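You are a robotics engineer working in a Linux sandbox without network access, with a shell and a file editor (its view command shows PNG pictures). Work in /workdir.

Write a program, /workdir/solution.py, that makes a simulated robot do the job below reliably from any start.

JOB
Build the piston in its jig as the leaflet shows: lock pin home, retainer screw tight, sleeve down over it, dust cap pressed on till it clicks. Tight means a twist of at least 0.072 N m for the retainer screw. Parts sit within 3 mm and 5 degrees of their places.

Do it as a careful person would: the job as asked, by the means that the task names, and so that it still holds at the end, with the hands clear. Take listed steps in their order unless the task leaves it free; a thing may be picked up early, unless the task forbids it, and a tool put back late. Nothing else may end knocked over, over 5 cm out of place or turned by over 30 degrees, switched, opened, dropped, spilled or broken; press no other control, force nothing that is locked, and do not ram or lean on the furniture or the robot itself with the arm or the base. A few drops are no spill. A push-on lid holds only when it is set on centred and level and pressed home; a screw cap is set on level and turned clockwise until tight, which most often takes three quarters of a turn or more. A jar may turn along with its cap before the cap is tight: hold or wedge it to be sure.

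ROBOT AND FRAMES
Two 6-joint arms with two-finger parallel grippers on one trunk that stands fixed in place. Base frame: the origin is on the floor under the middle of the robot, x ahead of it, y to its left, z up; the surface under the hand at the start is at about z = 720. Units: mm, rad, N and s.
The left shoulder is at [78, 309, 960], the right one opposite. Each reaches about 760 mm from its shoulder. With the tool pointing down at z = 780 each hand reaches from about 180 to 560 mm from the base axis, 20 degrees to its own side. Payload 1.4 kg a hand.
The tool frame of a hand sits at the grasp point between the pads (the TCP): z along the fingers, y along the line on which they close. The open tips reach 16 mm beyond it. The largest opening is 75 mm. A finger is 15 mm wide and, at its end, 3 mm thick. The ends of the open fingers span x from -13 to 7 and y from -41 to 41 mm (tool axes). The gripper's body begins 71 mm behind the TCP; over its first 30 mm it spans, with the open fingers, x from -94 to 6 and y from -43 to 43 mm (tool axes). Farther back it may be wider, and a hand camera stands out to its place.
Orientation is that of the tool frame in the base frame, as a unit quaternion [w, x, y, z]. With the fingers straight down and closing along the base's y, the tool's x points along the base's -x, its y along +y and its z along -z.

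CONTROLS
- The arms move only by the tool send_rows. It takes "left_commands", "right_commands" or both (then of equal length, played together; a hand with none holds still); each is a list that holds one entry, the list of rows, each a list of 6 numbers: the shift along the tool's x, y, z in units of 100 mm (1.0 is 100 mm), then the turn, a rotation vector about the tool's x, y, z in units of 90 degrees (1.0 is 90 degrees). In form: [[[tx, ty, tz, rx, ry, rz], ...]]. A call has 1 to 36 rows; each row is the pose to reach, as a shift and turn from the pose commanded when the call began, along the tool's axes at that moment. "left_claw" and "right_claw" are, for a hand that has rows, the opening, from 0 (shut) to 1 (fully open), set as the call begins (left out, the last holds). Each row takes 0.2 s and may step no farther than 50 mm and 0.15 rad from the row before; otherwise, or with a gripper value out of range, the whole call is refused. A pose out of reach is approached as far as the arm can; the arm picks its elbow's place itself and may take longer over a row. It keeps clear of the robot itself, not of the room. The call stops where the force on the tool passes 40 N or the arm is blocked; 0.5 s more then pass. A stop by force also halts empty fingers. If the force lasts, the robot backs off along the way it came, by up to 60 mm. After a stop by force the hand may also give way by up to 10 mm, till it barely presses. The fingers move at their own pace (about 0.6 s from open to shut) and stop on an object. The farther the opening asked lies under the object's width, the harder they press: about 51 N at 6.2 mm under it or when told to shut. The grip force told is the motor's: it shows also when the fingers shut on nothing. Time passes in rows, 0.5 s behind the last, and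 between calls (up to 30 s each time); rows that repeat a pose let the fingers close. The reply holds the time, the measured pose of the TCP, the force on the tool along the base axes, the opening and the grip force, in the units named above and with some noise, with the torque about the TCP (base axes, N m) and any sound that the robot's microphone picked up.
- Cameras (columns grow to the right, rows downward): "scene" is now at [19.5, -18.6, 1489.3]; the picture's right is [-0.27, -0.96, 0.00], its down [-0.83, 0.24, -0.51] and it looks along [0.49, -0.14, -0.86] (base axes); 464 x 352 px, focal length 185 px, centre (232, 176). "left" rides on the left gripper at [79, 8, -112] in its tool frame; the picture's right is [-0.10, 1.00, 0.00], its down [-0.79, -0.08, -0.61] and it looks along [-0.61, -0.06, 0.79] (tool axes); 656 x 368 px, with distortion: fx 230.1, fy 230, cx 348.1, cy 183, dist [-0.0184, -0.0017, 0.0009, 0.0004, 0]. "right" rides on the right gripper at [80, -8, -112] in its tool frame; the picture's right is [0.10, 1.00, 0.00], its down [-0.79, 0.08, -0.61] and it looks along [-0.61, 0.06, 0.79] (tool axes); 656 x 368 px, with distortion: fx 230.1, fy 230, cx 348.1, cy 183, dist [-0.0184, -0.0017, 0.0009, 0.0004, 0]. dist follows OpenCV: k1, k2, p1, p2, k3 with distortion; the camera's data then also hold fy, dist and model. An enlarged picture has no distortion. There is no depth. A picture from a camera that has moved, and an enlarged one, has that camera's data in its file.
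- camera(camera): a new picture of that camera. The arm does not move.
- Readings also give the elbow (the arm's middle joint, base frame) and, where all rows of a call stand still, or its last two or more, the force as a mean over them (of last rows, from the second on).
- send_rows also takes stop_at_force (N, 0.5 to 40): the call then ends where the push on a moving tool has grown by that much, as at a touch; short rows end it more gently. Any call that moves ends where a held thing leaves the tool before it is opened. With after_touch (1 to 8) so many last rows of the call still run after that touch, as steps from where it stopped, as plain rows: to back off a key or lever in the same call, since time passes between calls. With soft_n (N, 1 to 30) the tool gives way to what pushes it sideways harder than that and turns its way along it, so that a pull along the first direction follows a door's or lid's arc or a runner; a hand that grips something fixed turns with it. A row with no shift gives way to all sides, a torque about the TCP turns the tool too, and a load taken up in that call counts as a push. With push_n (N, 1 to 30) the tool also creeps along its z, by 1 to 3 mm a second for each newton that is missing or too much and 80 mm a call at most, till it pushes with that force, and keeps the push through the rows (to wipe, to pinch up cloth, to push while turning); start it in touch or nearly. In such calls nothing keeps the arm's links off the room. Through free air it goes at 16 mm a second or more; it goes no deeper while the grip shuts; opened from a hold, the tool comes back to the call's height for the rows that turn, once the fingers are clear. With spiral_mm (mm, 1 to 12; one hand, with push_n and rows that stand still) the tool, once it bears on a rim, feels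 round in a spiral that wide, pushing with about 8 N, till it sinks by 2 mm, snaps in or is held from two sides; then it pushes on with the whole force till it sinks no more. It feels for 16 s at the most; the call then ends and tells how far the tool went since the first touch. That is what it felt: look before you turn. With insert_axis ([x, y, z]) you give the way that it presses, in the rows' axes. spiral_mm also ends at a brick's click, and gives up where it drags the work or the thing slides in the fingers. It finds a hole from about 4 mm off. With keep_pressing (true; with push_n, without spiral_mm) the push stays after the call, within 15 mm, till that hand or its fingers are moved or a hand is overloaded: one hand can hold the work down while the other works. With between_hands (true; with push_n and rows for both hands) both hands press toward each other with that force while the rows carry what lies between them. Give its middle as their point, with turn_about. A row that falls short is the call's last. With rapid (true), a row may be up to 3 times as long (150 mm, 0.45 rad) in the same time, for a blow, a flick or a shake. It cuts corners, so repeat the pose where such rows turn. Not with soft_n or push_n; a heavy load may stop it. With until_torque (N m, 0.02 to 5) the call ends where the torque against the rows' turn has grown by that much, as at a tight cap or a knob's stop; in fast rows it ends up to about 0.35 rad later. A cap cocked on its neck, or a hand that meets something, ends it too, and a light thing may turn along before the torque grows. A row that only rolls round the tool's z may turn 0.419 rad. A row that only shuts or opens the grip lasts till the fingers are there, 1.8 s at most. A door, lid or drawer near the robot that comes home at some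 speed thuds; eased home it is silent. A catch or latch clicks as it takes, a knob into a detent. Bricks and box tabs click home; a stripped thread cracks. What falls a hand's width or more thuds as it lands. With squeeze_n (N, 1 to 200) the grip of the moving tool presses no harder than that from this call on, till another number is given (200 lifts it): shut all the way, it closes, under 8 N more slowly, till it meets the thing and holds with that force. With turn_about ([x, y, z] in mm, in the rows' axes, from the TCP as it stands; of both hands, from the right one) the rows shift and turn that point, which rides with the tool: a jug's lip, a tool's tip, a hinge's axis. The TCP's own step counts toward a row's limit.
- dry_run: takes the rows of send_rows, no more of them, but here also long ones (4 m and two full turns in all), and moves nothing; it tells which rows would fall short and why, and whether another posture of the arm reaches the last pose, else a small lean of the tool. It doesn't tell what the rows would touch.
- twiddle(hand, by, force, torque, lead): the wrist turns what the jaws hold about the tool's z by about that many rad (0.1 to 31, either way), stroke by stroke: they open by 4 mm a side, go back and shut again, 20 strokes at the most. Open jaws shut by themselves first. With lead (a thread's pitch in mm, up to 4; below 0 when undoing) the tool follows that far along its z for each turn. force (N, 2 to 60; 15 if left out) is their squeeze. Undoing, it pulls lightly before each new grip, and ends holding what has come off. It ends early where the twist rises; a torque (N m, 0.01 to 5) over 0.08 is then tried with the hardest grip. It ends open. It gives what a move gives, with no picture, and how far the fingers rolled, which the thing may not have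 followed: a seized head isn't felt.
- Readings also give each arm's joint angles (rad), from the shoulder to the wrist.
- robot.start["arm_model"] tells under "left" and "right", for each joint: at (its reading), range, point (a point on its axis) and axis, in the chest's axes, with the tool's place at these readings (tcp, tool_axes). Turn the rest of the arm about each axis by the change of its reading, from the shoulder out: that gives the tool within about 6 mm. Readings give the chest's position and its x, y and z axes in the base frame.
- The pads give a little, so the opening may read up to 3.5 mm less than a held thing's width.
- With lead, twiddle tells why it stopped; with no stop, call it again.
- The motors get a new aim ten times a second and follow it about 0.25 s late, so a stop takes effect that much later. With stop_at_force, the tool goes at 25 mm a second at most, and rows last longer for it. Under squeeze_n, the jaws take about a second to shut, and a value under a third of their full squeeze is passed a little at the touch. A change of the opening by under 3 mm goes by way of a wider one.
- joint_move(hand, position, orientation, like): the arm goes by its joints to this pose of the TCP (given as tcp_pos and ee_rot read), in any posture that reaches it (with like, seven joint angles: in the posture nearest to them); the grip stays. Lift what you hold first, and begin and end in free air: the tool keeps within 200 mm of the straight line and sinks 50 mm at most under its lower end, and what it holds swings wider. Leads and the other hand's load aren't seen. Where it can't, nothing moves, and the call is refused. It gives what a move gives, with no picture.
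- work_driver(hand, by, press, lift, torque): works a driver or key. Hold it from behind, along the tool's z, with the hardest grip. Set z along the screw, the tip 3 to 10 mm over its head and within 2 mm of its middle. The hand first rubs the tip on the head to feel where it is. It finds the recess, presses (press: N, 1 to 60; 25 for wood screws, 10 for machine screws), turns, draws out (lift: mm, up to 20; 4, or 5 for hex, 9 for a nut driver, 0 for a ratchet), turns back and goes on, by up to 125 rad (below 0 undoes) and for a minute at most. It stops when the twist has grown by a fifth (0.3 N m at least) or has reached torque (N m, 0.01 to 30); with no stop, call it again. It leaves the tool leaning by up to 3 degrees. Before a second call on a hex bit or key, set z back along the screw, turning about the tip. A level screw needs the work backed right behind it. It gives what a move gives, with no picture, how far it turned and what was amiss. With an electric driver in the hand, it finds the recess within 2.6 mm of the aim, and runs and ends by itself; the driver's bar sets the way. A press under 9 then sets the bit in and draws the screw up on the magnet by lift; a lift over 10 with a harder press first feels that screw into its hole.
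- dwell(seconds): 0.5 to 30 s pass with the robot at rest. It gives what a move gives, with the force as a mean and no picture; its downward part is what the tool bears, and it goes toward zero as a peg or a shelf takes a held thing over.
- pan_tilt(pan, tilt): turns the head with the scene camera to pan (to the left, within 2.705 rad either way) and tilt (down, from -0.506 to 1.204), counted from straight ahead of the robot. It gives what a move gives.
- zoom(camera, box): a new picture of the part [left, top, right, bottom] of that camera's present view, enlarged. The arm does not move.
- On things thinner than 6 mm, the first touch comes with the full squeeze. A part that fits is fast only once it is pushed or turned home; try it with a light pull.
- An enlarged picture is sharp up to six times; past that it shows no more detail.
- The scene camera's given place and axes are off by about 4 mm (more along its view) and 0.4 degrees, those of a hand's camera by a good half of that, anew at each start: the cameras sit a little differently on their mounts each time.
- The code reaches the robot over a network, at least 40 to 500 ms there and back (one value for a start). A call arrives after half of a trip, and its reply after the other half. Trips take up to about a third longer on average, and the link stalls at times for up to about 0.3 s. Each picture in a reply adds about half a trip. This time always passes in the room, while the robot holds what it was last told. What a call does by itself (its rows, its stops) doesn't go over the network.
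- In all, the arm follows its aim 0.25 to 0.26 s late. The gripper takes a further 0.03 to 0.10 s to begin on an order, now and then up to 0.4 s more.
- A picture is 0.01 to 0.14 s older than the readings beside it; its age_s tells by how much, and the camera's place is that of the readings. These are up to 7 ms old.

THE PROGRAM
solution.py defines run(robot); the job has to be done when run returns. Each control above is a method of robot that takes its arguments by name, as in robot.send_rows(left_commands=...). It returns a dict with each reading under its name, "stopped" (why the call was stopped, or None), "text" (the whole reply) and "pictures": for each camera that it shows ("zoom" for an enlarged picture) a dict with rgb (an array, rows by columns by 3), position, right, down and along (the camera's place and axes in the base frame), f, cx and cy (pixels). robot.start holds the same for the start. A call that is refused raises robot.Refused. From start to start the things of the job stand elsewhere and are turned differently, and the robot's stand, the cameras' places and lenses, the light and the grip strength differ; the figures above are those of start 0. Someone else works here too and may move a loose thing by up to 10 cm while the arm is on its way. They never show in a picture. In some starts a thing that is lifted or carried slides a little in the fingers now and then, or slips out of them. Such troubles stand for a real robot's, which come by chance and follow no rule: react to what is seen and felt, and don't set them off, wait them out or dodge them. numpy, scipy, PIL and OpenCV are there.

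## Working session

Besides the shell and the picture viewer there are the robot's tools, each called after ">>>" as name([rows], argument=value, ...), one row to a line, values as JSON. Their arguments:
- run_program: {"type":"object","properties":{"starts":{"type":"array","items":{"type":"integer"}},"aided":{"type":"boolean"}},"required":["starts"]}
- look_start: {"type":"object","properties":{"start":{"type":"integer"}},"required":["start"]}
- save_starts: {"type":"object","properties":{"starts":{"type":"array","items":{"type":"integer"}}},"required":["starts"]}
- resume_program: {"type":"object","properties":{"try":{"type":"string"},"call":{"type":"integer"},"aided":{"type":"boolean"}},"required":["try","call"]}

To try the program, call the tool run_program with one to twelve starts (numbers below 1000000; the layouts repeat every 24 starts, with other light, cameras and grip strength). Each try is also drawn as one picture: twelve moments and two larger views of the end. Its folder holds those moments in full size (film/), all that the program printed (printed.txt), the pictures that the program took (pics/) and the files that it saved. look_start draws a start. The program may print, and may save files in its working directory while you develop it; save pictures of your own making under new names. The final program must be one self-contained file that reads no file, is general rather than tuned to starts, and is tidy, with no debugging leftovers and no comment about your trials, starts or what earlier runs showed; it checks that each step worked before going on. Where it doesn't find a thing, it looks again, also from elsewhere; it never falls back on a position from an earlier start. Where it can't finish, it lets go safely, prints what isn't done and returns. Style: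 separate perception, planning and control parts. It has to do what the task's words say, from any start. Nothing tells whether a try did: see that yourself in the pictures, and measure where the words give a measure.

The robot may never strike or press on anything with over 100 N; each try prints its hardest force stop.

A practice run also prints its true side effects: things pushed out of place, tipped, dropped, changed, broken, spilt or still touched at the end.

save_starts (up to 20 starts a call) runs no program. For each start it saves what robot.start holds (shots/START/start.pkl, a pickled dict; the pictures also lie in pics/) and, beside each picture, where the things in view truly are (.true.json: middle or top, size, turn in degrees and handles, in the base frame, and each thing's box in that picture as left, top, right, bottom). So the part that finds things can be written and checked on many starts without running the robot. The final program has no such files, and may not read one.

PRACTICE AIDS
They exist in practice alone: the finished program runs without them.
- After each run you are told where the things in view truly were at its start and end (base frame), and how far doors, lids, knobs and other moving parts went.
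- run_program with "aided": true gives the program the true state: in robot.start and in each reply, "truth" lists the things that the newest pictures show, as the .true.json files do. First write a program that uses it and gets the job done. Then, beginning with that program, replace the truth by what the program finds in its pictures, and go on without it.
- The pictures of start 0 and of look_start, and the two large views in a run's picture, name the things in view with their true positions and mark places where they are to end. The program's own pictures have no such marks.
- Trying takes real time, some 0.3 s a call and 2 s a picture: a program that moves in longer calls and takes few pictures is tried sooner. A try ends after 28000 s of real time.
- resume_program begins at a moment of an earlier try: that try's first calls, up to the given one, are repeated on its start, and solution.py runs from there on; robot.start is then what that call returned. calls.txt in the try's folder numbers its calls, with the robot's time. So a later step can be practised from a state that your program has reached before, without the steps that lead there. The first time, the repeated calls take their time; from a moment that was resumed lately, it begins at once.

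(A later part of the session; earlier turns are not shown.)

```bash
cd /workdir; cat src/50_arm.py src/60_cell.py
```

```text
# ======================================================================================================
# Control
# ======================================================================================================

OPEN = 75.0


def camera_pose(picture):
    axes = np.transpose([picture[key] for key in ("right", "down", "along")])
    return frame(Rotation.from_matrix(axes).as_matrix(), picture["position"])


class Arm:
    """An arm and its gripper. It keeps track of what was commanded, and allows for the joints' friction and droop."""

    BAND = np.array([0.22, 1.3, 0.7, 0.75, 0.65, 0.7]) * DEG
    RUN_UP = np.array([0.55, 0.7, 0.7, 1.0, 1.0, 1.0]) * DEG
    JITTER = np.array([0.07, 0.13, 0.13, 0.17, 0.17, 0.08]) * DEG
    SHAKE = np.array([0, 0, 0, 1.6, 1.6, 2.0]) * DEG
    STIFFNESS = np.array([80, 80, 80, 5, 5, 5]) * 1e3

    def __init__(self, robot, side):
        start = robot.start
        self.robot, self.side = robot, side
        chest = frame(np.transpose(start["chest axes"]), start["chest position"])
        self.kinematics = Kinematics(start["arm_model"][side], chest)
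        self.lens = {key: start["pictures"][side][key] for key in ("f", "cx", "cy")}
        self.lens["size"] = np.array(start["pictures"][side]["rgb"].shape[1::-1])
        self.droop, self.band, self.play = np.zeros(6), self.BAND.copy(), np.zeros(6)
        self.aim = None
        self.load, self.grip = None, None
        self.clicked = False
        self.reserved = []
        self.other = None
        self.given_mount = inv(self.read(start)) @ camera_pose(start["pictures"][side])
        self.model = ArmModel(self.kinematics, self.given_mount)

    def read(self, reply):
        """Takes in the readings of a reply; gives the tool's pose as read."""
        w, *xyz = reply[self.side + "_ee_rot"]
        T = frame(Rotation.from_quat([*xyz, w]).as_matrix(), reply[self.side + "_tcp_pos"])
        self.q = self.kinematics.nearest(self.kinematics.from_readings(reply[self.side + "_joint angles"]), T)
        self.width = reply[self.side + "_gripper_width"]
        self.force = np.array(reply[self.side + "_force"])
        self.moment = np.array(reply[self.side + "_moment"])
        self.clicked |= any(sound in str(reply.get("heard")) for sound in ("snap", "click"))
        return T

    def read_camera(self, picture):
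        """The camera's place in a picture shows whether the arm has crept since the last readings."""
        self.q = self.kinematics.nearest(self.q, camera_pose(picture) @ inv(self.given_mount))

    @property
    def is_empty(self):
        return self.width < 2

    @property
    def posture(self):
        """The joints' angles behind the play of their gears."""
        return self.q - self.play

    @property
    def tool(self):
        return self.model.tool(self.posture)

    @property
    def camera(self):
        return self.tool @ self.model.mount

    def reach_for(self, T):
        q = self.model.solve(T)
        if (self.kinematics.slack(q) < -0.02).any():
            raise Trouble(f"the {self.side} arm cannot reach there")
        return q

    def jump(self, q):
        """Goes to a posture by the robot's own joint move, which also makes the command known again."""
        T = self.kinematics.pose(q + self.droop)
        x, y, z, w = Rotation.from_matrix(T[:3, :3]).as_quat()
        before = self.q
        self.read(self.robot.joint_move(hand=self.side, position=T[:3, 3].tolist(), orientation=[w, x, y, z],
                                        like=self.kinematics.to_readings(q + self.droop)))
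        self.aim = q + self.droop
        self.play = np.clip(self.play + self.q - before, -self.model.SLACK, self.model.SLACK)

    def send(self, aims, opening=None, **options):
        """Commands the postures, one a row. Raises Trouble if the robot stops the call or the load is lost."""
        rows = [self.aim]
        for aim in aims:
            step = untwist(inv(self.kinematics.pose(rows[-1])) @ self.kinematics.pose(aim))
            rows += list(np.linspace(rows[-1], aim, int(max(norm(step[:3]) / 46, norm(step[3:]) / 0.135)) + 2)[1:])
        if opening is not None:
            options[self.side + "_claw"] = float(np.clip(opening / OPEN, 0, 1))
        for chunk in np.array_split(np.array(rows[1:]), (len(rows) + 34) // 36):
            steps = untwist(inv(self.kinematics.pose(self.aim)) @ self.kinematics.pose(chunk))
            commands = [(steps / np.repeat([100, np.pi / 2], 3)).tolist()]
            reply = self.robot.send_rows(**{self.side + "_commands": commands}, **options)
            q = self.q
            for self.aim in chunk:
                moved = np.clip(q, self.aim - self.droop - self.band, self.aim - self.droop + self.band)
                q, self.play = moved, np.clip(self.play + moved - q, -self.model.SLACK, self.model.SLACK)
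            self.read(reply)
            cut_short = reply["stopped"] or "out of reach" in reply["text"] and "out of reach"
            if cut_short:
                self.start_afresh(reply)
            if self.load and self.is_empty:
                raise Trouble(f"the {self.load} slipped out of the fingers")
            if cut_short:
                raise Stopped(f"the {self.side} arm was stopped: {cut_short}")

    def start_afresh(self, reply):
        """After a stop the robot has changed the commands of both arms; this makes them known again."""
        self.other.read(reply)
        for arm, q in ((self, self.q), (self.other, self.other.q)):
            arm.aim = q
            with contextlib.suppress(self.robot.Refused):
                arm.jump(q)

    def aim_for(self, q, ways):
        """The command under which joints that come along these ways end at q; a way of 0 leaves a joint stuck."""
        return q + self.droop + ways * (self.band + self.model.SLACK) + (ways == 0) * self.play

    def strain(self, q, point, force):
        """By how much the joints give way when a point of the tool presses with that force."""
        return force @ self.kinematics.jacobian(q, point)[:3] / self.STIFFNESS

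    def note_lag(self, goal, ways):
        """Learns droop and friction from where joints that came along these ways through free air have stopped."""
        lag = (goal - self.posture) * (ways != 0)
        lag *= np.where(abs(lag) > 2.5 * self.JITTER, 0.8, 0.45)
        band = np.clip(self.band + 0.4 * ways * lag, 0.5 * self.BAND, 1.8 * self.BAND)
        self.droop, self.band = self.droop + lag - ways * (band - self.band), band
        strain = self.aim - self.q
        self.droop = np.clip(self.droop, strain - 1.5 * self.band, strain + 1.5 * self.band)

    def follow(self, postures, speed=200.0, free=True, press=np.zeros(3), **options):
        """Moves through the postures at about that speed (mm/s), easing in and out; gives the joints' last ways.

        free says that it touches nothing; press is a force that the fingertips keep up on the way.
        """
        path = np.vstack([self.posture, postures])
        legs = np.diff(path, axis=0)
        lengths = norm(legs * LEVERS, axis=1) + 1e-6
        along = np.r_[0, np.cumsum(lengths)]
        t = np.linspace(0, 1, int(along[-1] / (0.2 * speed) * 1.25) + 4)[1:]
        stations = along[-1] * (t - 0.1 * np.sin(2 * np.pi * t))
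        leg = np.minimum(np.searchsorted(along, stations) - 1, len(legs) - 1)
        rows = path[leg] + legs[leg] * ((stations - along[leg]) / lengths[leg])[:, None]
        ways = np.sign(legs) * (abs(legs) * len(legs) > 0.6 * self.JITTER + 0.1 * DEG)
        strain = np.array([self.strain(q, 14 * Z, press) for q in rows]) if press.any() else 0
        self.send(self.aim_for(rows, ways[leg]) + strain, **options)
        if free:
            self.note_lag(path[-1], (abs(legs[-1]) * len(legs) > self.RUN_UP) * ways[-1])
        return ways[-1]

    def line(self, T, speed=60.0, free=True, **options):
        """Moves the tool straight to a pose."""
        start = self.tool
        poses = between(start, T, int(norm(T[:3, 3] - start[:3, 3]) / 15) + 1)[1:]
        self.follow(self.reach_for(poses), speed, free, **options)

    def nudge(self, steps, ways):
        """Sets single joints anew: each backs off and creeps along its way to its goal, while the others stick."""
        ways = ways * (steps != 0)
        goal = self.posture + steps
        back = ways * np.maximum(self.RUN_UP + 2 * self.model.SLACK, ways * steps)
        aims = [self.aim_for(goal - back, -ways)] * 2 + list(self.aim_for(np.linspace(goal - back, goal, 7), ways))
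        self.send(aims)
        self.note_lag(goal, ways)

    def lead_joint(self, point, way):
        """The joint that alone carries a point of the tool most nearly along a way, and its turn for each mm of it."""
        J = self.kinematics.jacobian(self.posture, point)[:3]
        lead = np.argmax(abs(way @ unit(J.T).T) * (norm(J, axis=0) > 120) + [0, 0.05, 0, 0, 0, 0])
        return lead, 1 / (way @ J[:, lead])

    def miss(self, T, point, way, gap, tolerance):
        """How far the tool is from standing a gap before the pose T on the lead joint's arc, and each joint's effect.

        Both count in units of the tolerance, which is a distance and an angle.
        """
        lead, rate = self.lead_joint(point, way)
        now = self.model.tool(self.posture + np.eye(6)[lead] * rate * gap)
        J = self.kinematics.jacobian(self.posture, point)
        miss = np.r_[place(T, point) - place(now, point), rotation_vector(T[:3, :3] @ now[:3, :3].T)]
        weights = np.diag(1 / np.repeat(tolerance, 3))
        weights[:3, :3] -= np.outer(unit(J[:3, lead]), unit(J[:3, lead])) * (1 / tolerance[0] - 0.3)
        return weights @ miss, weights @ J

    def line_up(self, T, point, way, gap, tolerance, content=1.0, tries=10):
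        """Sets the tool so that one joint alone can carry it into the pose T. Gives whether it had to move."""
        for attempt in range(tries):
            miss, J = self.miss(T, point, way, gap, tolerance)
            if max(norm(miss[:3]), norm(miss[3:])) < (1 + 0.06 * attempt if attempt else content):
                return attempt > 0
            if norm(miss[:3]) * tolerance[0] > 5 or norm(miss[3:]) * tolerance[1] > 2 * DEG:
                lead, rate = self.lead_joint(point, way)
                self.line(self.model.tool(self.reach_for(T) - np.eye(6)[lead] * rate * gap))
            else:
                along = way @ unit(self.kinematics.jacobian(self.posture, point)[:3].T).T
                self.nudge(best_steps(J, miss, self.JITTER), np.where(abs(along) > 0.25, np.sign(along), 1))
        return True

    def advance(self, T, point, way, beyond=0.0, free=False):
        """Turns the lead joint alone, until a point of the tool is as far along the way as T has it, or beyond."""
        lead, rate = self.lead_joint(point, way)
        steps = np.eye(6)[lead] * rate * (self.behind(T, point, way) + beyond)
        goal = self.posture + steps
        self.send(self.aim_for(np.linspace(self.posture, goal, 7), np.sign(steps)))
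        if free:
            self.note_lag(goal, np.sign(steps))

    def lean(self, T, point, force, shake=False, rows=5):
        """Goes for the pose T and, where a point of the tool is held up, presses there with that force and no other."""
        goal = self.reach_for(T)
        strain = self.strain(self.posture, point, force)
        ways = np.clip((goal - self.posture + strain) / (0.25 * DEG), -1, 1)
        aim = self.aim_for(goal, ways) + strain
        phases = np.arange(8)[:, None] * np.pi / 2 + [0, 0, 0, 0, 1.6, 0.8]
        self.send([*np.linspace(self.aim, aim, rows + 1)[1:], *(aim + self.SHAKE * np.sin(phases))[:8 * shake], aim])

    def feed(self, T, point, way, limit, stride=9.0, enough=1.0, until_click=False):
        """Works a point of the tool along a way to the pose T. Where it sticks, it is pressed and urged onto the axis."""
        least, level, aside = self.behind(T, point, way), 0, np.zeros(3)
        forces = [0, 1.2, 2, 2, *np.geomspace(3, limit, 2 + round(limit / 5)), limit]
        for _ in range(45):
            if least < enough or level == len(forces) or until_click and self.clicked:
                break
            force = min(forces[level], limit)
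            try:
                self.lean(shift(-way * max(least - (4 if level else stride), -1)) @ T, point, force * way + aside, level > 1)
            except Stopped:
                break
            off = place(T, point) - place(self.tool, point)
            gain = least - way @ off
            if gain > 1.5 or way @ off < enough:
                least, level, aside = way @ off, max(level - (gain > 7), 0), 0.3 * aside
            else:
                level += 1
                aside = aside + 0.3 * (off - way * (way @ off)) * (level > 1)
                aside *= min(1, 0.8 * max(force, 1) / max(norm(aside), 1e-6))

    def twist_felt(self, point, ways):
        """The tool's twist about the upright through a point (N m): the mean of the reading and of what the joints' strain shows."""
        J = self.kinematics.jacobian(self.posture, point)[[0, 1, 2, 5]] / self.STIFFNESS / self.JITTER
        strain = (self.aim - self.q - self.droop - ways * self.band) / self.JITTER
        read = np.cross(self.tool[:3, :3] @ point, self.force)[2] - 1000 * self.moment[2]
        return (np.linalg.lstsq(J.T, strain, rcond=None)[0][3] + read) / 2000

    def behind(self, T, point, way):
        return way @ (place(T, point) - place(self.tool, point))

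    def relax(self, **options):
        """Takes the strain out of the joints where they stand."""
        self.send(np.linspace(self.aim, self.q + self.droop, 4)[1:], **options)

    def set_jaws(self, opening, **options):
        self.send([self.q + self.droop] * 7, opening, **options)


def best_steps(J, miss, jitter):
    """The turns of at most four joints that are expected to leave the least of a miss."""
    best, least = None, np.inf
    for count in (1, 2, 3, 4):
        for chosen in map(list, itertools.combinations(range(6), count)):
            steps = np.zeros(6)
            steps[chosen] = np.linalg.lstsq(J[:, chosen], miss, rcond=None)[0]
            left = np.sum((miss - J @ steps) ** 2) + np.sum((J * jitter)[:, chosen] ** 2)
            if left < least:
                best, least = steps, left
    return best
class Cell:
    """The robot at its bench: what it knows, and the moves that all steps share."""

    def __init__(self, robot):
        self.bench = Bench()
        self.arms = [Arm(robot, side) for side in ("left", "right")]
        self.arms[0].other, self.arms[1].other = self.arms[::-1]
        self.eyes = Eyes(robot, self.bench, self.arms)
        self.planner = Planner(self.bench, self.arms)
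        self.grasps = GraspPlanner(self.planner)

    def parking(self, arm):
        return arm.kinematics.solve(shift([250, np.copysign(450, arm.kinematics.base[1]), 990]) @ DOWN)

    def go(self, arm, q, speed=220.0):
        if norm((q - arm.posture) * LEVERS) > 3:
            arm.follow(self.planner.route(arm, q), speed)

    def park(self, arm):
        if norm((self.parking(arm) - arm.posture) * LEVERS) > 40:
            self.go(arm, self.parking(arm), 260)

    def park_both(self):
        for arm in sorted(self.arms, key=lambda arm: -arm.tool[2, 3]):
            self.park(arm)

    def watch(self, arm, target, but):
        """Brings a hand to where it sees the target; gives a list with that hand, or an empty one."""
        q = self.planner.lookout(arm, target, but)
        if q is None:
            return []
        self.go(arm, q)
        return [arm]

    def wake(self):
        """Finds the things, and learns where the hands truly are."""
        for arm in self.arms:
            arm.jump(self.parking(arm))
            if arm.width < OPEN - 1:
                arm.set_jaws(OPEN)
            self.eyes.fit_mount(arm)
        for pan in (0.0, -0.15, 0.15):
            self.eyes.face_bench(pan)
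            self.eyes.survey(KINDS)
            if all(name in self.bench.poses for name in ("jig", "driver")):
                break
        if "jig" not in self.bench.poses:
            raise Trouble("the jig is not to be found")
        jig = self.bench.poses["jig"]
        self.bench.poses["jig"] = shift([*jig[:2, 3], TABLE]) @ spin(Z, bearing(jig[:3, 0]))
        for arm in self.arms:
            self.calibrate(arm)
            self.park(arm)

    def calibrate(self, arm, count=8):
        """Shows the jig to a hand's camera from postures that differ as much as they can."""
        target = place(self.bench.poses["jig"], 45 * Z)
        sights = arm.model.sights
        for _ in range(3 * count):
            if len(sights) >= count:
                return
            first = len(sights) < 2
            q, eyes = self.planner.viewpoints(arm, target, (250, 330) if first else (190, 280), 58 if first else 40, but=["jig"])
            way = unit(eyes - target)
            q = q[(way[:, 2] > 0.35) & (way[:, 2] < 0.9) & (way[:, 0] < 0.3)]
            apart = norm((q[:, None] - ([s[0] for s in sights] or [arm.posture])) * [1.5, 1, 1, 1, 1, 0.6], axis=2).min(1)
            order = np.argsort(-apart if sights else apart)
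            with contextlib.suppress(Trouble):
                if len(order):
                    arm.follow(self.planner.route(arm, q[self.planner.random.choice(order[:4])], 55 if first else 30), 260)
                    self.eyes.sight_jig(arm, (45, 28, 20, 14)[min(len(sights), 3)])
        raise Trouble(f"the {arm.side} camera does not make out the jig")

    def search(self, name):
        """Looks for a loose thing with the head's camera, then with the hands', first where the head cannot see."""
        self.park_both()
        view = self.eyes.survey([name])
        x, y = grid(*(np.arange(low, high, 20.0) for low, high in AREA.T))
        spots = np.c_[x, y, np.full(len(x), TABLE + 8)]
        near = norm(spots[:, None] - spots[::3], axis=2) < 90
        chance = np.where(view.screened(spots), 10.0, 1.0)
        chance *= np.min([prism.distance(spots) for prism in self.bench.prisms()], 0) > 0
        for refuted, point in self.eyes.refuted[-1:]:
            chance *= 1 + 9 * (refuted == name) * (norm(spots - point, axis=1) < 180)
        for _ in range(12):
            if name in self.bench.poses:
                return
            around = near[:, (chance @ near).argmax()]
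            target = np.average(spots[around], 0, chance[around] + 1e-9)
            chance[around] *= 0.5
            arm, q = self.planner.overlook(target)
            if arm:
                self.park(arm.other)
                self.go(arm, q)
                view = self.eyes.look(arm, target, 130)
                self.eyes.pick_out(view, [name])
                chance[view.inside(view.project(spots), 30) & ~view.screened(spots) & (norm(spots - target, axis=1) < 150)] *= 0.05
        if name not in self.bench.poses:
            raise Trouble(f"the {name} is not to be found")
```

```bash
cd /workdir; cat src/61_handling.py src/62_fitting.py src/70_job.py
```

```text
class Handling:
    """Picks parts up and lays them down."""

    SIGHT = 50.0

    def __init__(self, cell):
        self.cell, self.bench, self.eyes, self.planner = cell, cell.bench, cell.eyes, cell.planner
        self.origin = None

    def fetch(self, part):
        """Ends with the part in a hand that can seat it; gives that hand's move."""
        for _ in range(6):
            move = self.approach(part)
            self.pick_up(move)
            if move.seats:
                return move
            self.lay_down(move.arm, move.goal, min(move.opening, move.hold.width + 18))
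        raise Trouble(f"the {part.name} does not come to lie so that it can be taken")

    def approach(self, part):
        """Chooses a move and looks at its part from above, until the look bears the choice out."""
        for _ in range(5):
            if part.name not in self.bench.poses:
                self.cell.search(part.name)
            move = self.cell.grasps.choose(part)
            arm, name = move.arm, move.part.name
            believed = move.tool_on(self.bench.poses[name])
            self.cell.park(arm.other)
            if arm.width < OPEN - 1:
                arm.set_jaws(OPEN)
            above = arm.model.solve(np.array([raised(believed, h) for h in self.SIGHT + np.arange(0, 50, 15)]))
            self.cell.go(arm, above[np.minimum(self.planner.clearance(arm, above), 10).argmax()])
            if not self.eyes.examine(arm, name):
                self.eyes.refute(name)
                self.cell.search(name)
                continue
            change = untwist(inv(believed) @ move.tool_on(self.bench.poses[name]))
            if norm(change[:3]) < 12 and norm(change[3:]) < 6 * DEG:
                return move
        raise Trouble(f"the {part.name} is not to be found")

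    def pick_up(self, move):
        arm, name, tips = move.arm, move.part.name, 12 * Z
        T = move.tool_on(self.bench.poses[name])
        arm.line(raised(T, GraspPlanner.LIFT), opening=move.opening)
        arm.line(raised(T, 12), 40)
        self.eyes.refine(arm, name)
        T = move.tool_on(self.bench.poses[name])
        way = unit(T[:3, 3] - raised(T, 1)[:3, 3])
        for attempt in range(5):
            if attempt:
                arm.line(raised(T, 16), 40)
            arm.line(raised(T, 1), 30)
            if arm.behind(T, tips, way) > 1:
                arm.advance(T, tips, way, -0.3)
            if norm(place(arm.tool, tips) - place(T, tips)) < move.hold.leeway * (1 + 0.15 * attempt):
                break
        arm.set_jaws(0, squeeze_n=move.part.squeeze)
        if not -4.5 < arm.width - move.hold.width < 2.5:
            self.let_go(arm, move.opening)
            raise Trouble(f"the fingers did not shut on the {name} as they should")
        del self.bench.poses[name]
        self.origin = T @ inv(move.grasp)
        grip = inv(arm.tool) @ self.origin
        arm.load, arm.grip = name, shift(-place(grip @ move.grasp, tips) * Y) @ grip
        arm.line(shift(GraspPlanner.LIFT * Z) @ arm.tool, 40, False)
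        self.eyes.check_grip(arm)

    def let_go(self, arm, opening):
        """Opens the fingers and draws them away from what they held."""
        arm.relax()
        if arm.load:
            self.bench.poses[arm.load] = arm.tool @ arm.grip
        arm.load = None
        arm.set_jaws(opening)
        arm.line(raised(arm.tool, GraspPlanner.LIFT + 10), 40, False)

    def lay_down(self, arm, goal, opening):
        name = arm.load
        self.cell.go(arm, arm.reach_for(shift(GraspPlanner.LIFT * Z) @ goal @ inv(arm.grip)), 150)
        self.eyes.check_grip(arm)
        arm.line(shift(-Z) @ goal @ inv(arm.grip), 30, False)
        self.let_go(arm, opening)
        self.bench.poses[name] = goal

    def free_hands(self):
        """Puts back what a hand holds, and draws the hands away from the things; gives where a lost part fell."""
        fell = None
        for arm in self.cell.arms:
            arm.reserved = []
            if arm.load and arm.is_empty:
                fell = place(arm.tool @ arm.grip, KINDS[arm.load].middle)
                self.eyes.refuted.append((arm.load, fell))
                arm.load = None
            if arm.load and self.planner.clearance(arm, arm.posture)[0] > -1:
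                self.lay_down(arm, self.origin, arm.width + 12)
            elif arm.load or self.planner.clearance(arm, arm.posture)[0] < 5:
                self.let_go(arm, arm.width + 12 * bool(arm.load or not arm.is_empty))
        return fell
class Insertion:
    """Sets the part that a hand holds into its seat, up to where the fingers have to let go."""

    GAP = 5.5

    def __init__(self, cell, move):
        self.cell, self.arm, self.part = cell, move.arm, move.part
        self.turn = inv(cell.bench.seat(move.part)) @ move.goal
        self.way = move.goal[:3, :3] @ move.part.inward
        self.observers = []

    def tool_at(self, distance):
        return self.part.before(self.cell.bench.seat(self.part) @ self.turn, distance) @ inv(self.arm.grip)

    @property
    def tip(self):
        return place(self.arm.grip, self.part.tip)

    @property
    def short(self):
        return self.part.let_go_at(self.arm.grip)

    @property
    def left(self):
        """How far the part still has to go."""
        return self.arm.behind(self.tool_at(0), self.tip, self.way)

    @property
    def aside(self):
        """How far its tip is beside the seat's axis."""
        return norm(np.cross(place(self.tool_at(0), self.tip) - place(self.arm.tool, self.tip), self.way))

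    def has_entered(self):
        return self.left < max(self.part.entry - 2, min(self.short + 1.2, self.part.entry - 0.3)) and self.aside < 6

    def measure(self):
        cell, arm = self.cell, self.arm
        cell.eyes.measure(arm, self.observers, self.part)
        if cell.planner.clearance(arm, arm.reach_for(self.tool_at(self.short)), extra=NO_BALLS, alone=True)[0] < -1.5:
            raise Trouble(f"the {self.part.name} has turned too far in the fingers")

    def carry_out(self):
        """Gives the hands that then see the part."""
        cell, arm, part = self.cell, self.arm, self.part
        if not self.has_entered():
            cell.go(arm, arm.reach_for(self.tool_at(part.entry + 14)), 150)
        arm.reserved = [arm.reach_for(self.tool_at(part.short))]
        self.observers = cell.watch(arm.other, place(self.tool_at(part.entry + 3), self.tip), [part.on])
        arm.reserved = []
        for _ in range(7):
            if not self.has_entered():
                self.enter()
            if self.work_in():
                return [arm, *self.observers]
            self.withdraw()
        raise Trouble(f"the {part.name} does not go in")

    def work_in(self):
        """Feeds the part on as long as it is seen to be on its way in; gives whether the fingers may let go."""
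        arm, part = self.arm, self.part
        hopeful = self.has_entered()
        for _ in range(3):
            before = self.left
            if hopeful:
                arm.feed(self.tool_at(self.short), self.tip, self.way, part.force)
            stuck = hopeful and self.left > max(before - 0.5, self.short + 1)
            arm.relax()
            self.measure()
            if self.left < self.short + part.slack and (self.has_entered() or self.aside < part.tolerance[0]):
                return True
            hopeful = self.has_entered() or self.left < part.entry + 1.5 and self.aside < 2.5 * part.tolerance[0]
            if stuck or not hopeful:
                break
        return False

    def enter(self):
        arm, part = self.arm, self.part
        for content in (1, 1.4, 1.8, 2.2):
            self.measure()
            if not arm.line_up(self.tool_at(max(part.entry - 0.7, self.short)), self.tip, self.way, self.GAP, part.tolerance, content):
                break
        for beyond in (1.0, 3.0):
            if not self.has_entered():
                arm.advance(self.tool_at(max(part.entry - 4, self.short)), self.tip, self.way, beyond)

    def withdraw(self):
        arm, part = self.arm, self.part
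        if self.left < part.entry - 4:
            arm.feed(self.tool_at(part.entry - 4), self.tip, -self.way, part.force, enough=3.0)
        arm.relax()
        arm.line(self.tool_at(part.entry + self.GAP + 4), 30, False)


def push_home(cell, part, limit, beyond):
    """Pushes a part into its seat with shut fingers, with up to that force or till it clicks; gives the hand."""
    now = cell.bench.poses[part.name]
    seat = now @ shift(part.inward * cell.bench.misfit(part)[0])
    move = cell.grasps.choose_push(part, seat)
    arm, way, tips = move.arm, seat[:3, :3] @ part.inward, place(inv(move.grasp), part.shown)
    cell.park(arm.other)
    arm.set_jaws(0, squeeze_n=25)
    cell.go(arm, arm.reach_for(part.before(now, 12) @ move.grasp), 150)
    cell.eyes.set_true(arm)
    arm.line_up(now @ move.grasp, tips, way, 8, (1.2, 2 * DEG))
    arm.feed(part.before(seat, -beyond) @ move.grasp, tips, way, limit, 6.0, until_click=True)
    arm.relax()
    arm.line(part.before(seat, 25) @ move.grasp, 40, False)
    return arm


class Tightening:
    """Turns the screw home with the fingertips, stroke by stroke; they slide on its head before harm is done."""

    SQUEEZE, OPENING = 40, 21.0
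    FREE_TWIST, TIGHT_TWIST = 0.055, 0.08

    def __init__(self, cell):
        self.cell = cell
        self.seat = shift(cell.bench.seat(PARTS["screw"])[:3, 3])
        self.axis = cell.bench.poses["jig"][:3, 3]
        self.arm, long = cell.grasps.choose_stroke(self.seat, cell.arms, 14)
        short = cell.grasps.choose_stroke(self.seat, [self.arm], 6)[1]
        self.long, self.short = inv(self.seat) @ long, inv(self.seat) @ short
        self.drift = np.zeros(3)

    def carry_out(self):
        """Gives the hand, once three of the last four strokes have met the twist of a tight screw."""
        cell, arm = self.cell, self.arm
        cell.park(arm.other)
        arm.set_jaws(self.OPENING)
        cell.go(arm, arm.reach_for(shift(25 * Z) @ self.seat @ self.long[0]), 150)
        stroke, free, tight, missed = self.long, [self.FREE_TWIST] * 2, [], 0
        arm.line(shift(7 * Z) @ self.seat @ stroke[0], 40)
        for _ in range(60):
            self.seat = cell.eyes.gauge_stack([arm])
            met = self.turn(stroke)
            missed = missed + 1 if met is None else 0
            if met is not None:
                tight.append(met > np.median(free) + self.TIGHT_TWIST)
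                free += [met] * (not tight[-1])
            if missed == 4 or sum(tight[-4:]) >= 3:
                break
            stroke = self.short if missed or any(tight[-2:]) else self.long
            self.hover_to(self.seat @ stroke[0])
        arm.line(shift(30 * Z) @ arm.tool, 40, False)
        if sum(tight[-4:]) < 3:
            raise Trouble("the screw does not come tight")
        return arm

    def hover_to(self, T):
        """Takes the open fingers round the screw's head to just over a pose."""
        now, axis = self.arm.tool, self.seat[:3, 3]
        poses = between(now, T, 12)
        tips = place(inv(T), axis)
        poses[:, :3, 3] = axis + 5 * Z - poses[:, :3, :3] @ tips
        self.arm.follow(self.arm.reach_for(poses), 280)

    def turn(self, stroke):
        """One stroke, which ends on the jig's axis. Gives the twist at its end, or None if the fingers lost the head."""
        arm, poses, level = self.arm, self.seat @ stroke, np.array([1, 1, 0])
        tips = place(inv(poses[0]), self.seat[:3, 3])
        arm.line_up(poses[0], tips, -Z, 4, (1.2, 3 * DEG))
        for beyond in (0.8, 1.5):
            if arm.behind(poses[0], tips, -Z) > 1.2:
                arm.advance(poses[0], tips, -Z, beyond)
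        arm.set_jaws(0, squeeze_n=self.SQUEEZE)
        met = None
        if arm.width > 6.2:
            share = np.arange(len(poses))[:, None] / (len(self.long) - 1)
            way = (self.axis - self.seat[:3, 3]) * level - self.drift
            with contextlib.suppress(Stopped):
                ways = arm.follow(arm.reach_for(shift(share * way) @ poses), 220, False, press=-2 * Z)
                self.drift += 0.4 * (place(arm.tool, tips) - self.axis) * level * (stroke is self.long)
                met = -arm.twist_felt(tips, ways) if arm.width > 5.5 else None
        arm.set_jaws(self.OPENING)
        return met
# ======================================================================================================
# The job
# ======================================================================================================

class Job:
    """Mounts the parts one after the other, and looks after each try whether it worked."""

    TRIES = 6

    def __init__(self, robot):
        self.cell = Cell(robot)
        self.bench, self.eyes = self.cell.bench, self.cell.eyes
        self.handling = Handling(self.cell)
        self.troubles = (Trouble, robot.Refused)
        self.finishes = {"pin": self.push_pin, "screw": self.tighten_screw, "cap": self.press_cap}

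    def mount(self, part):
        upset = False
        for arm in self.cell.arms:
            arm.clicked = False
        for _ in range(self.TRIES):
            try:
                if upset:
                    self.recover(part)
                upset = False
                if self.work_on(part):
                    self.bench.mount(part)
                    return
            except self.troubles as trouble:
                print(f"{part.name}: {trouble}")
                self.cell.grasps.failures += [(arm, arm.posture) for arm in self.cell.arms]
                upset = True
        raise Trouble(f"the {part.name} is not home after {self.TRIES} tries")

    def work_on(self, part):
        """Does what is still to be done for a part; gives whether it is then home."""
        finish = self.finishes.get(part.name)
        if not (self.bench.has_entered(part) if finish else self.bench.is_home(part)):
            move = self.handling.fetch(part)
            arms = Insertion(self.cell, move).carry_out()
            self.handling.let_go(move.arm, move.hold.width + 10)
            self.eyes.inspect(arms, part)
        if finish and not (self.bench.has_entered(part) and finish(part)):
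            return False
        return self.bench.is_home(part)

    def recover(self, part):
        """Frees the hands, and looks at the seat if the part may be there."""
        fell, seat = self.handling.free_hands(), self.bench.seat(part)
        if fell is not None and norm(np.cross(fell - seat[:3, 3], seat[:3, 2])) < 25:
            self.bench.poses[part.name] = seat
        if self.bench.misfit(part)[1] < 25 and self.bench.misfit(part)[0] < part.entry + 20:
            self.look_at(part, [])

    def look_at(self, part, arms):
        """Measures a part at its seat with the given hands, where they are, and with the others from the side."""
        target = place(self.bench.poses[part.name], part.shown / 2)
        for arm in [arm for arm in self.cell.arms if arm not in arms]:
            arms = arms + self.cell.watch(arm, target, [part.name, part.on])
        self.eyes.inspect(arms, part)

    def push_pin(self, part):
        if not self.bench.is_home(part):
            self.look_at(part, [push_home(self.cell, part, 5, 2.5)])
        return True

    def tighten_screw(self, part):
        self.look_at(part, [Tightening(self.cell).carry_out()])
        return True

    def press_cap(self, part):
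        if not any(arm.clicked for arm in self.cell.arms):
            self.look_at(part, [push_home(self.cell, part, 22, 8)])
        return any(arm.clicked for arm in self.cell.arms)

    def withdraw(self):
        """Leaves the bench with empty hands."""
        for step in (self.handling.free_hands, self.handling.free_hands, self.cell.park_both):
            try:
                step()
            except self.troubles as trouble:
                print(f"While drawing the hands back: {trouble}")


def run(robot):
    job = Job(robot)
    try:
        job.cell.wake()
        for part in PARTS.values():
            job.mount(part)
    except job.troubles as trouble:
        print(f"Giving up: {trouble}")
    job.withdraw()
    missing = [name for name in PARTS if name not in job.bench.mounted]
    print(f"Not done: {', '.join(missing)}" if missing else "The piston is built.")
```

```bash
cd /workdir; cat dev/harness.py; cat dev/p.sh; cat dev/vw.py; cat dev/z.py; cat dev/off.py; cat dev/t9.py; ls runs/027_start4 | head -30
```

```text
# ---- dev harness ----
import pickle,os,time,traceback
from PIL import Image
np.set_printoptions(precision=2,suppress=True,linewidth=170)
CAP=2700
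class TimeUp(BaseException): pass
class Proxy:
    def __init__(s,robot): s.r=robot; s.start=robot.start; s.n=0; s.Refused=robot.Refused; s.truth={}; s.clock=0
    def __getattr__(s,k):
        if k.startswith('__'): raise AttributeError(k)
        def f(**a):
            out=getattr(s.r,k)(**a); s.n+=1; s.clock=out.get('clock',s.clock); s.last=out
            for t in out.get('truth') or []: s.truth[t['name']]=t
            if out.get('stopped') or out.get('heard') or 'out of reach' in out.get('text',''): print('   [reply %d]'%s.n,str(out.get('stopped'))[:110],'heard',out.get('heard'),'out of reach' in out.get('text',''),flush=True)
            if s.clock>CAP: raise TimeUp()
            return out
        return f
def plain(o,memo):
    if isinstance(o,Proxy): return ('proxy',)
    for n,k in KINDS.items():
        if o is k.shape: return ('shape',n)
    if isinstance(o,dict): return ('dict',{k:plain(v,memo) for k,v in o.items()})
    if isinstance(o,(list,tuple)): return ('list' if isinstance(o,list) else 'tuple',[plain(v,memo) for v in o])
    if type(o).__name__ in globals() and hasattr(o,'__dict__') and type(o).__name__!='Rotation':
        if id(o) in memo: return ('ref',id(o))
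        memo[id(o)]=1; return ('obj',type(o).__name__,id(o),plain(vars(o),memo))
    return ('raw',o)
def unplain(p,memo,proxy):
    k=p[0]
    if k=='proxy': return proxy
    if k=='shape': return KINDS[p[1]].shape
    if k=='dict': return {a:unplain(b,memo,proxy) for a,b in p[1].items()}
    if k in('list','tuple'): return (list if k=='list' else tuple)(unplain(v,memo,proxy) for v in p[1])
    if k=='ref': return memo[p[1]]
    if k=='obj':
        o=memo[p[2]]=object.__new__(globals()[p[1]]); vars(o).update(unplain(p[3],memo,proxy)); return o
    return p[1]
def save(label,job):
    pickle.dump((PX.n,plain(job,{})),open('ck_%s.pkl'%label,'wb')); print('== checkpoint',label,'call',PX.n,'t %.0f cpu %.0f'%(PX.clock,time.process_time()))
def restore(path):
    PX.n,p=pickle.load(open(path,'rb')); return unplain(p,{},PX)
def proxy(robot):
    global PX; PX=Proxy(robot); return PX
NV=[0]
def keep(view,things,label):
    NV[0]+=1; os.makedirs('v',exist_ok=True)
    pickle.dump(dict(rgb=view.rgb,f=view.focal,c=view.centre+.5,pose=view.pose,screens=plain(view.screens,{}),things=plain(list(things),{})),open('v/%03d_c%d_%s.pkl'%(NV[0],PX.n,label),'wb'))
_Fit=Fit.__init__
def wrap_method(cls,name,after):
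    f=getattr(cls,name)
    def g(*a,**k):
        r=f(*a,**k); after(r,*a,**k); return r
    setattr(cls,name,g)
def sd(info):
    return np.sqrt(np.diag(np.linalg.inv(info+1e-6*np.eye(6))))*np.repeat([1,1/DEG],3)
def show(T): return untwist(T)*np.repeat([1,1/DEG],3)
def log(*a): print('[%d %.0fs]'%(PX.n,PX.clock),*a,flush=True)
def before_method(cls,name,before):
    f=getattr(cls,name)
    def g(*a,**k):
        before(*a,**k); return f(*a,**k)
    setattr(cls,name,g)
LOOKS=[]
def instrument(views=True):
    wrap_method(Eyes,'look',lambda v,e,arm,*a: LOOKS.append((v,arm.side)))
    def flush(e,names,label,last=4):
        if views:
            for v,side in LOOKS[-last:]:
                th=[(e.bench.shapes[n],e.bench.poses[n]) for n in names if n in e.bench.poses]+[(e.bench.shapes[a.load],a.tool@a.grip) for a in e.arms if a.load]
                keep(v,th,label+'_'+side[0])
        LOOKS.clear()
    globals()['flush']=flush
    f0=Eyes.examine; s0=settle_on; SC=[]
    def so(*a,**k):
        r=s0(*a,**k); SC.append(round(r.score,2) if r else None); return r
    globals()['settle_on']=so
    def examine(e,arm,name,*a):
        T=e.bench.poses[name]; t=arm.tool; SC.clear(); r=f0(e,arm,name,*a); U=e.bench.poses[name]
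        log('examine',name,arm.side,r,'moved',place(U,KINDS[name].middle)-place(T,KINDS[name].middle),'turn',rotation_vector(U[:3,:3]@T[:3,:3].T)/DEG,'dz %.1f'%(arm.tool-t)[2,3],'scores',np.array(SC))
        LOOKS[-1][0].pose=arm.camera; flush(e,[name],'ex_'+name,1); return r
    Eyes.examine=examine
    def ins(r,e,arms,part):
        log('inspect',part.name,'score %.2f edges %.2f worst %.2f col %.2f'%(r.score,r.edges,r.worst,r.colour),show(inv(e.bench.seat(part))@r.pose),'misfit',e.bench.misfit(part)*[1,1,1/DEG]); flush(e,['jig',part.name],'done_'+part.name)
    wrap_method(Eyes,'gauge_stack',lambda r,e,arms: flush(e,['retainer'],'gauge',1))
    r0=Eyes.refine
    def refine(e,arm,name):
        T=e.bench.poses[name]; t=arm.tool; r=r0(e,arm,name); U=e.bench.poses[name]
        log('refine',name,'score %.2f seen %.2f'%(r.score,r.seen),'moved',place(U,KINDS[name].middle)-place(T,KINDS[name].middle),'turn',rotation_vector(U[:3,:3]@T[:3,:3].T)/DEG,'dz %.1f'%(arm.tool-t)[2,3])
        LOOKS[-1][0].pose=arm.camera; flush(e,[name],'rf_'+name,1); return r
    Eyes.refine=refine
    TW={}
    def tf(r,arm,p,ways):
        mz=(arm.moment+np.cross(-arm.tool[:3,:3]@p/1000,arm.force))[2]; TW.update(mz=mz,tw=-2*r-mz,w=arm.width,end=place(arm.tool,p))
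    wrap_method(Arm,'twist_felt',tf)
    def tn(r,t,stroke):
        log('stroke',len(stroke),'met',r and round(r,3),*(['Mz %.3f tw %.3f w %.1f'%(TW['mz'],TW['tw'],TW['w']),'end',TW['end']-[*t.axis[:2],t.seat[2,3]]] if TW else []),'seat',t.seat[:2,3]-t.axis[:2]); TW.clear()
    wrap_method(Tightening,'turn',tn)
    wrap_method(Eyes,'pick_out',lambda r,e,v,names: (log('pick_out',{n:(e.bench.middle(n).round().tolist() if n in e.bench.poses else None) for n in names}),keep(v,[(e.bench.shapes[n],e.bench.poses[n]) for n in names if n in e.bench.poses],'search')))
    wrap_method(GraspPlanner,'choose_stroke',lambda r,g,*a: log('choose_stroke',r[0].side,len(r[1]),'tilt %d'%round(np.arccos(-r[1][0][2,2])/DEG)))
    wrap_method(Eyes,'inspect',ins)
    wrap_method(GraspPlanner,'choose_push',lambda m,g,part,seat: log('push',m.arm.side,'cost %.1f'%m.cost,'z',(seat@m.grasp)[:3,2],'y',(seat@m.grasp)[:3,1],'lever',g.leverage((seat@m.grasp)[None],seat)))
    def fl(fit,e,arm,views,*a):
        log('  load',arm.load,len(views),'edges',np.array([Fit.judge(v,e.bench.shapes[arm.load],fit.pose)[0] for v in views]),'change',show(fit.pose@inv(arm.tool@arm.grip))[3:],place(fit.pose,PARTS[arm.load].tip)-place(arm.tool@arm.grip,PARTS[arm.load].tip),'w %.1f'%arm.width)
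    wrap_method(Eyes,'fit_load',fl)
    wrap_method(Eyes,'fit_seated',lambda fit,e,name,views,*a,**k: log('  seated',name,'edges',np.array([Fit.judge(v,e.bench.shapes[name],fit.pose)[0] for v in views]),'at',place(inv(e.bench.poses['jig']),fit.pose[:3,3]),'axis',(fit.pose[:3,2]@e.bench.poses['jig'][:3,:3])/DEG))
    wrap_method(Eyes,'register',lambda fit,e,arm,v: log('  reg',arm.side,'%.2f'%fit.edges,show(inv(e.bench.poses['jig'])@fit.pose)))
    wrap_method(Eyes,'check_grip',lambda r,e,arm: flush(e,[],'grip_'+arm.load,1))
    def me(r,e,arm,obs,part):
        flush(e,['jig',part.on],'me_'+part.name); T=inv(e.bench.seat(part))@arm.tool@arm.grip
        log('measure',part.name,'tip',place(T,part.tip)-part.tip,'axis',T[:2,2]/DEG,'spin %.1f'%(bearing(T[:3,0])/DEG))
    wrap_method(Eyes,'measure',me)
    wrap_method(Arm,'line_up',lambda r,arm,T,p,way,gap,tol,*a: log('line_up',r,'lead',arm.lead_joint(p,way)[0],'miss',arm.miss(T,p,way,gap,tol)[0]))
    wrap_method(Arm,'advance',lambda r,arm,T,p,way,*a,**k: log('advance',a,'off',place(arm.tool,p)-place(T,p),'rot',rotation_vector(arm.tool[:3,:3]@T[:3,:3].T)/DEG))
    wrap_method(Arm,'line',lambda r,arm,T,*a,**k: log('line',arm.side[0],'off',(arm.tool-T)[:3,3],'rot',rotation_vector(arm.tool[:3,:3]@T[:3,:3].T)/DEG))
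    wrap_method(Arm,'set_jaws',lambda r,arm,o,**k: log('jaws',arm.side[0],o,'->',arm.width))
    def ch(m,g,part):
        part=m.part; r=(m,m.seats); d=lambda T:'tilt %d slope %d'%(np.arccos(-T[2,2])/DEG*np.sign(-T[2,0]),abs(np.arcsin(T[2,1]))/DEG)
        log('choose',part.name,m.arm.side,'hold',part.holds.index(m.hold),'seat' if r[1] else 'LAY','cost %.1f'%m.cost,'spare %d skew %d'%(m.opening-m.hold.width,m.skew/DEG),d(m.tool_on(g.bench.poses[part.name])),'|',d(m.goal@m.grasp))
    wrap_method(GraspPlanner,'choose',ch)
    wrap_method(Arm,'lean',lambda r,arm,T,p,F,*a,**k: log('  lean F %.1f'%norm(F),'off',place(arm.tool,p)-place(T,p),'rot',rotation_vector(arm.tool[:3,:3]@T[:3,:3].T)/DEG,'read',arm.force))
    wrap_method(Arm,'feed',lambda r,arm,T,p,way,*a,**k: log('feed',r,'left %.1f'%arm.behind(T,p,way)))
    def nl(arm,goal,ways):
        import sys
        with open('lag.txt','a') as f: f.write(' '.join([arm.side,sys._getframe(2).f_code.co_name]+['%.5f'%x for x in np.r_[arm.q,arm.aim,ways,goal-arm.posture,arm.droop,arm.band]])+'\n')
    before_method(Arm,'note_lag',nl)
#!/bin/bash
# p.sh run [from [to]] : filtered log
grep -v -E "  reg |  load |  seated|mean force|joints allow a turn about the tool's z of:|stops so far:" /workdir/runs/$1*/printed.txt | sed -E "s/ \[['\"].*$//" | awk -v a=${2:-0} -v b=${3:-99999} '{ if (match($0,/^\[[0-9]+ /)) n=substr($0,2,RLENGTH-2)+0; if (n>=a && n<=b) print }' | cut -c1-${W:-170}
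"""python3 vw.py rundir pattern... [-c cols] [-s scale] [-n no overlay]  -> /tmp/a.png"""
from dv import *
import sys,lib
def unpl(p,memo):
    k=p[0]
    if k=='shape': return KINDS[p[1]].shape
    if k=='dict': return {a:unpl(b,memo) for a,b in p[1].items()}
    if k in('list','tuple'): return (list if k=='list' else tuple)(unpl(v,memo) for v in p[1])
    if k=='ref': return memo[p[1]]
    if k=='proxy': return None
    if k=='obj':
        o=memo[p[2]]=object.__new__(getattr(lib,p[1])); vars(o).update(unpl(p[3],memo)); return o
    return p[1]
def loadv(f):
    d=pickle.load(open(f,'rb')); v=View(d['rgb'],d['f'],d['c'],d['pose']); v.screens=unpl(d['screens'],{}); return v,unpl(d['things'],{})
def loadck(f): return unpl(pickle.load(open(f,'rb'))[1],{})
def files(run,pats): return [f for p in pats for f in sorted(glob.glob(f'/workdir/runs/{run}*/v/{p}*'))]
if __name__=='__main__':
    a=sys.argv[1:]; o={'-c':2,'-s':1.}
    for k in o:
        if k in a: i=a.index(k); o[k]=type(o[k])(a[i+1]); del a[i:i+2]
    no='-n' in a; crop='-k' in a; a=[x for x in a if x not in('-n','-k')]; ims=[]
    for f in files(a[0],a[1:]):
        v,th=loadv(f); print(f.split('/')[-1],end=' ')
        if crop:
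            ims.append(draw(v,th,o['-s'],True) if not no else draw(v,th,o['-s'],True))
        else: ims.append(draw(v,[] if no else th,o['-s'],False))
    if crop: sheet(ims,cols=o['-c'],size=1300//o['-c'])
    else: mont(ims,'/tmp/a.png',o['-c'])
"""python3 z.py run pat x y z radius [scale] [-n]: crop around a point of the jig frame"""
from vw import *
a=sys.argv[1:]; no='-n' in a; a=[x for x in a if x!='-n']; ims=[]
P=np.array(list(map(float,a[2:5]))); R=float(a[5]); cols=int(a[6]) if len(a)>6 else 2
for f in files(a[0],a[1].split(',')):
    v,th=loadv(f); jig=[T for s,T in v.screens if s is KINDS['jig'].shape][0]; p=place(jig,P); w=v.around(p,R)
    if w is None: continue
    s=1300/cols/max(w.size); im=draw(w,[] if no else th,s,False)
    up=w.project(p+Z)-w.project(p); ims.append(im.rotate(np.degrees(np.arctan2(up[0],-up[1])),Image.BICUBIC)); print(f.split('/')[-1],end=' ')
mont(ims,'/tmp/a.png',cols)
"""offline cell from the surveys"""
from dv import *
import os,types
def offcell(s,fresh=False):
    v,t,d=survey(s); r=types.SimpleNamespace(start=d['start']); c=Cell(r)
    for a in c.arms: a.q=c.parking(a); a.aim=a.q.copy()
    f=f'/workdir/dev/poses{s}.pkl'
    if fresh or not os.path.exists(f):
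        c.eyes.overview=lambda n: v; c.eyes.survey(KINDS); pickle.dump(c.bench.poses,open(f,'wb'))
    c.bench.add('leaflet',*find_leaflet(v)); c.bench.poses=pickle.load(open(f,'rb'))
    jig=c.bench.poses['jig']; c.bench.poses['jig']=shift([*jig[:2,3],TABLE])@spin(Z,bearing(jig[:3,0]))
    return c
from off import *
import sys
def desc(arm,T):
    q=arm.kinematics.solve(T); return 'tilt %d/slope %d slack %.2f'%(np.arccos(-T[2,2])/DEG*np.sign(-T[2,0]),abs(np.arcsin(T[2,1]))/DEG,arm.kinematics.slack(q))
def plan(c,quiet=False):
    g=c.grasps; b=c.bench; ok=True
    for n,p in PARTS.items():
        for k in range(4):
            t0=time.time()
            try: m=g.choose(p)
            except Trouble as e: print('  ',n,e,b.middle(n).round(),b.poses[n][:3,2],b.poses[n][:3,0]); ok=False; break
            if not quiet or not m.seats or m.cost>9: print('  %-8s %s h%d %s cost %.1f open %d'%(m.part.name,m.arm.side[0],m.part.holds.index(m.hold),'seat' if m.seats else 'LAY ',m.cost,m.opening-m.hold.width),'skew %d'%(m.skew/DEG),'| pick',desc(m.arm,m.tool_on(b.poses[m.part.name])),'| put',desc(m.arm,m.goal@m.grasp),'%.1fs'%(time.time()-t0))
            if m.seats: break
            b.poses[m.part.name]=m.goal
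        else: ok=False; print('  ',n,'LOOPS')
        b.poses[n]=b.seat(p)
        if p.push:
            b.poses[n]=p.before(b.seat(p),p.short)
            try: m=g.choose_push(p,b.seat(p))
            except Trouble as e: print('  ',e); ok=False
            b.poses[n]=b.seat(p)
        if n=='screw' and not quiet:
            arm,P=g.choose_stroke(b.seat(p),c.arms,14); S=g.choose_stroke(b.seat(p),[arm],5)[1]; print('  strokes',arm.side,len(P),desc(arm,P[0]),len(S),desc(arm,S[0]))
        b.mount(p)
    return ok
if __name__=='__main__':
  for s in map(int,sys.argv[1:]):
    print('start',s); plan(offcell(s))
calls.txt
ck_cap.pkl
ck_pin.pkl
ck_retainer.pkl
ck_rod.pkl
ck_screw.pkl
ck_seal.pkl
ck_sleeve.pkl
ck_woken.pkl
film
film.png
lag.txt
pics
printed.txt
solution.py
v
```

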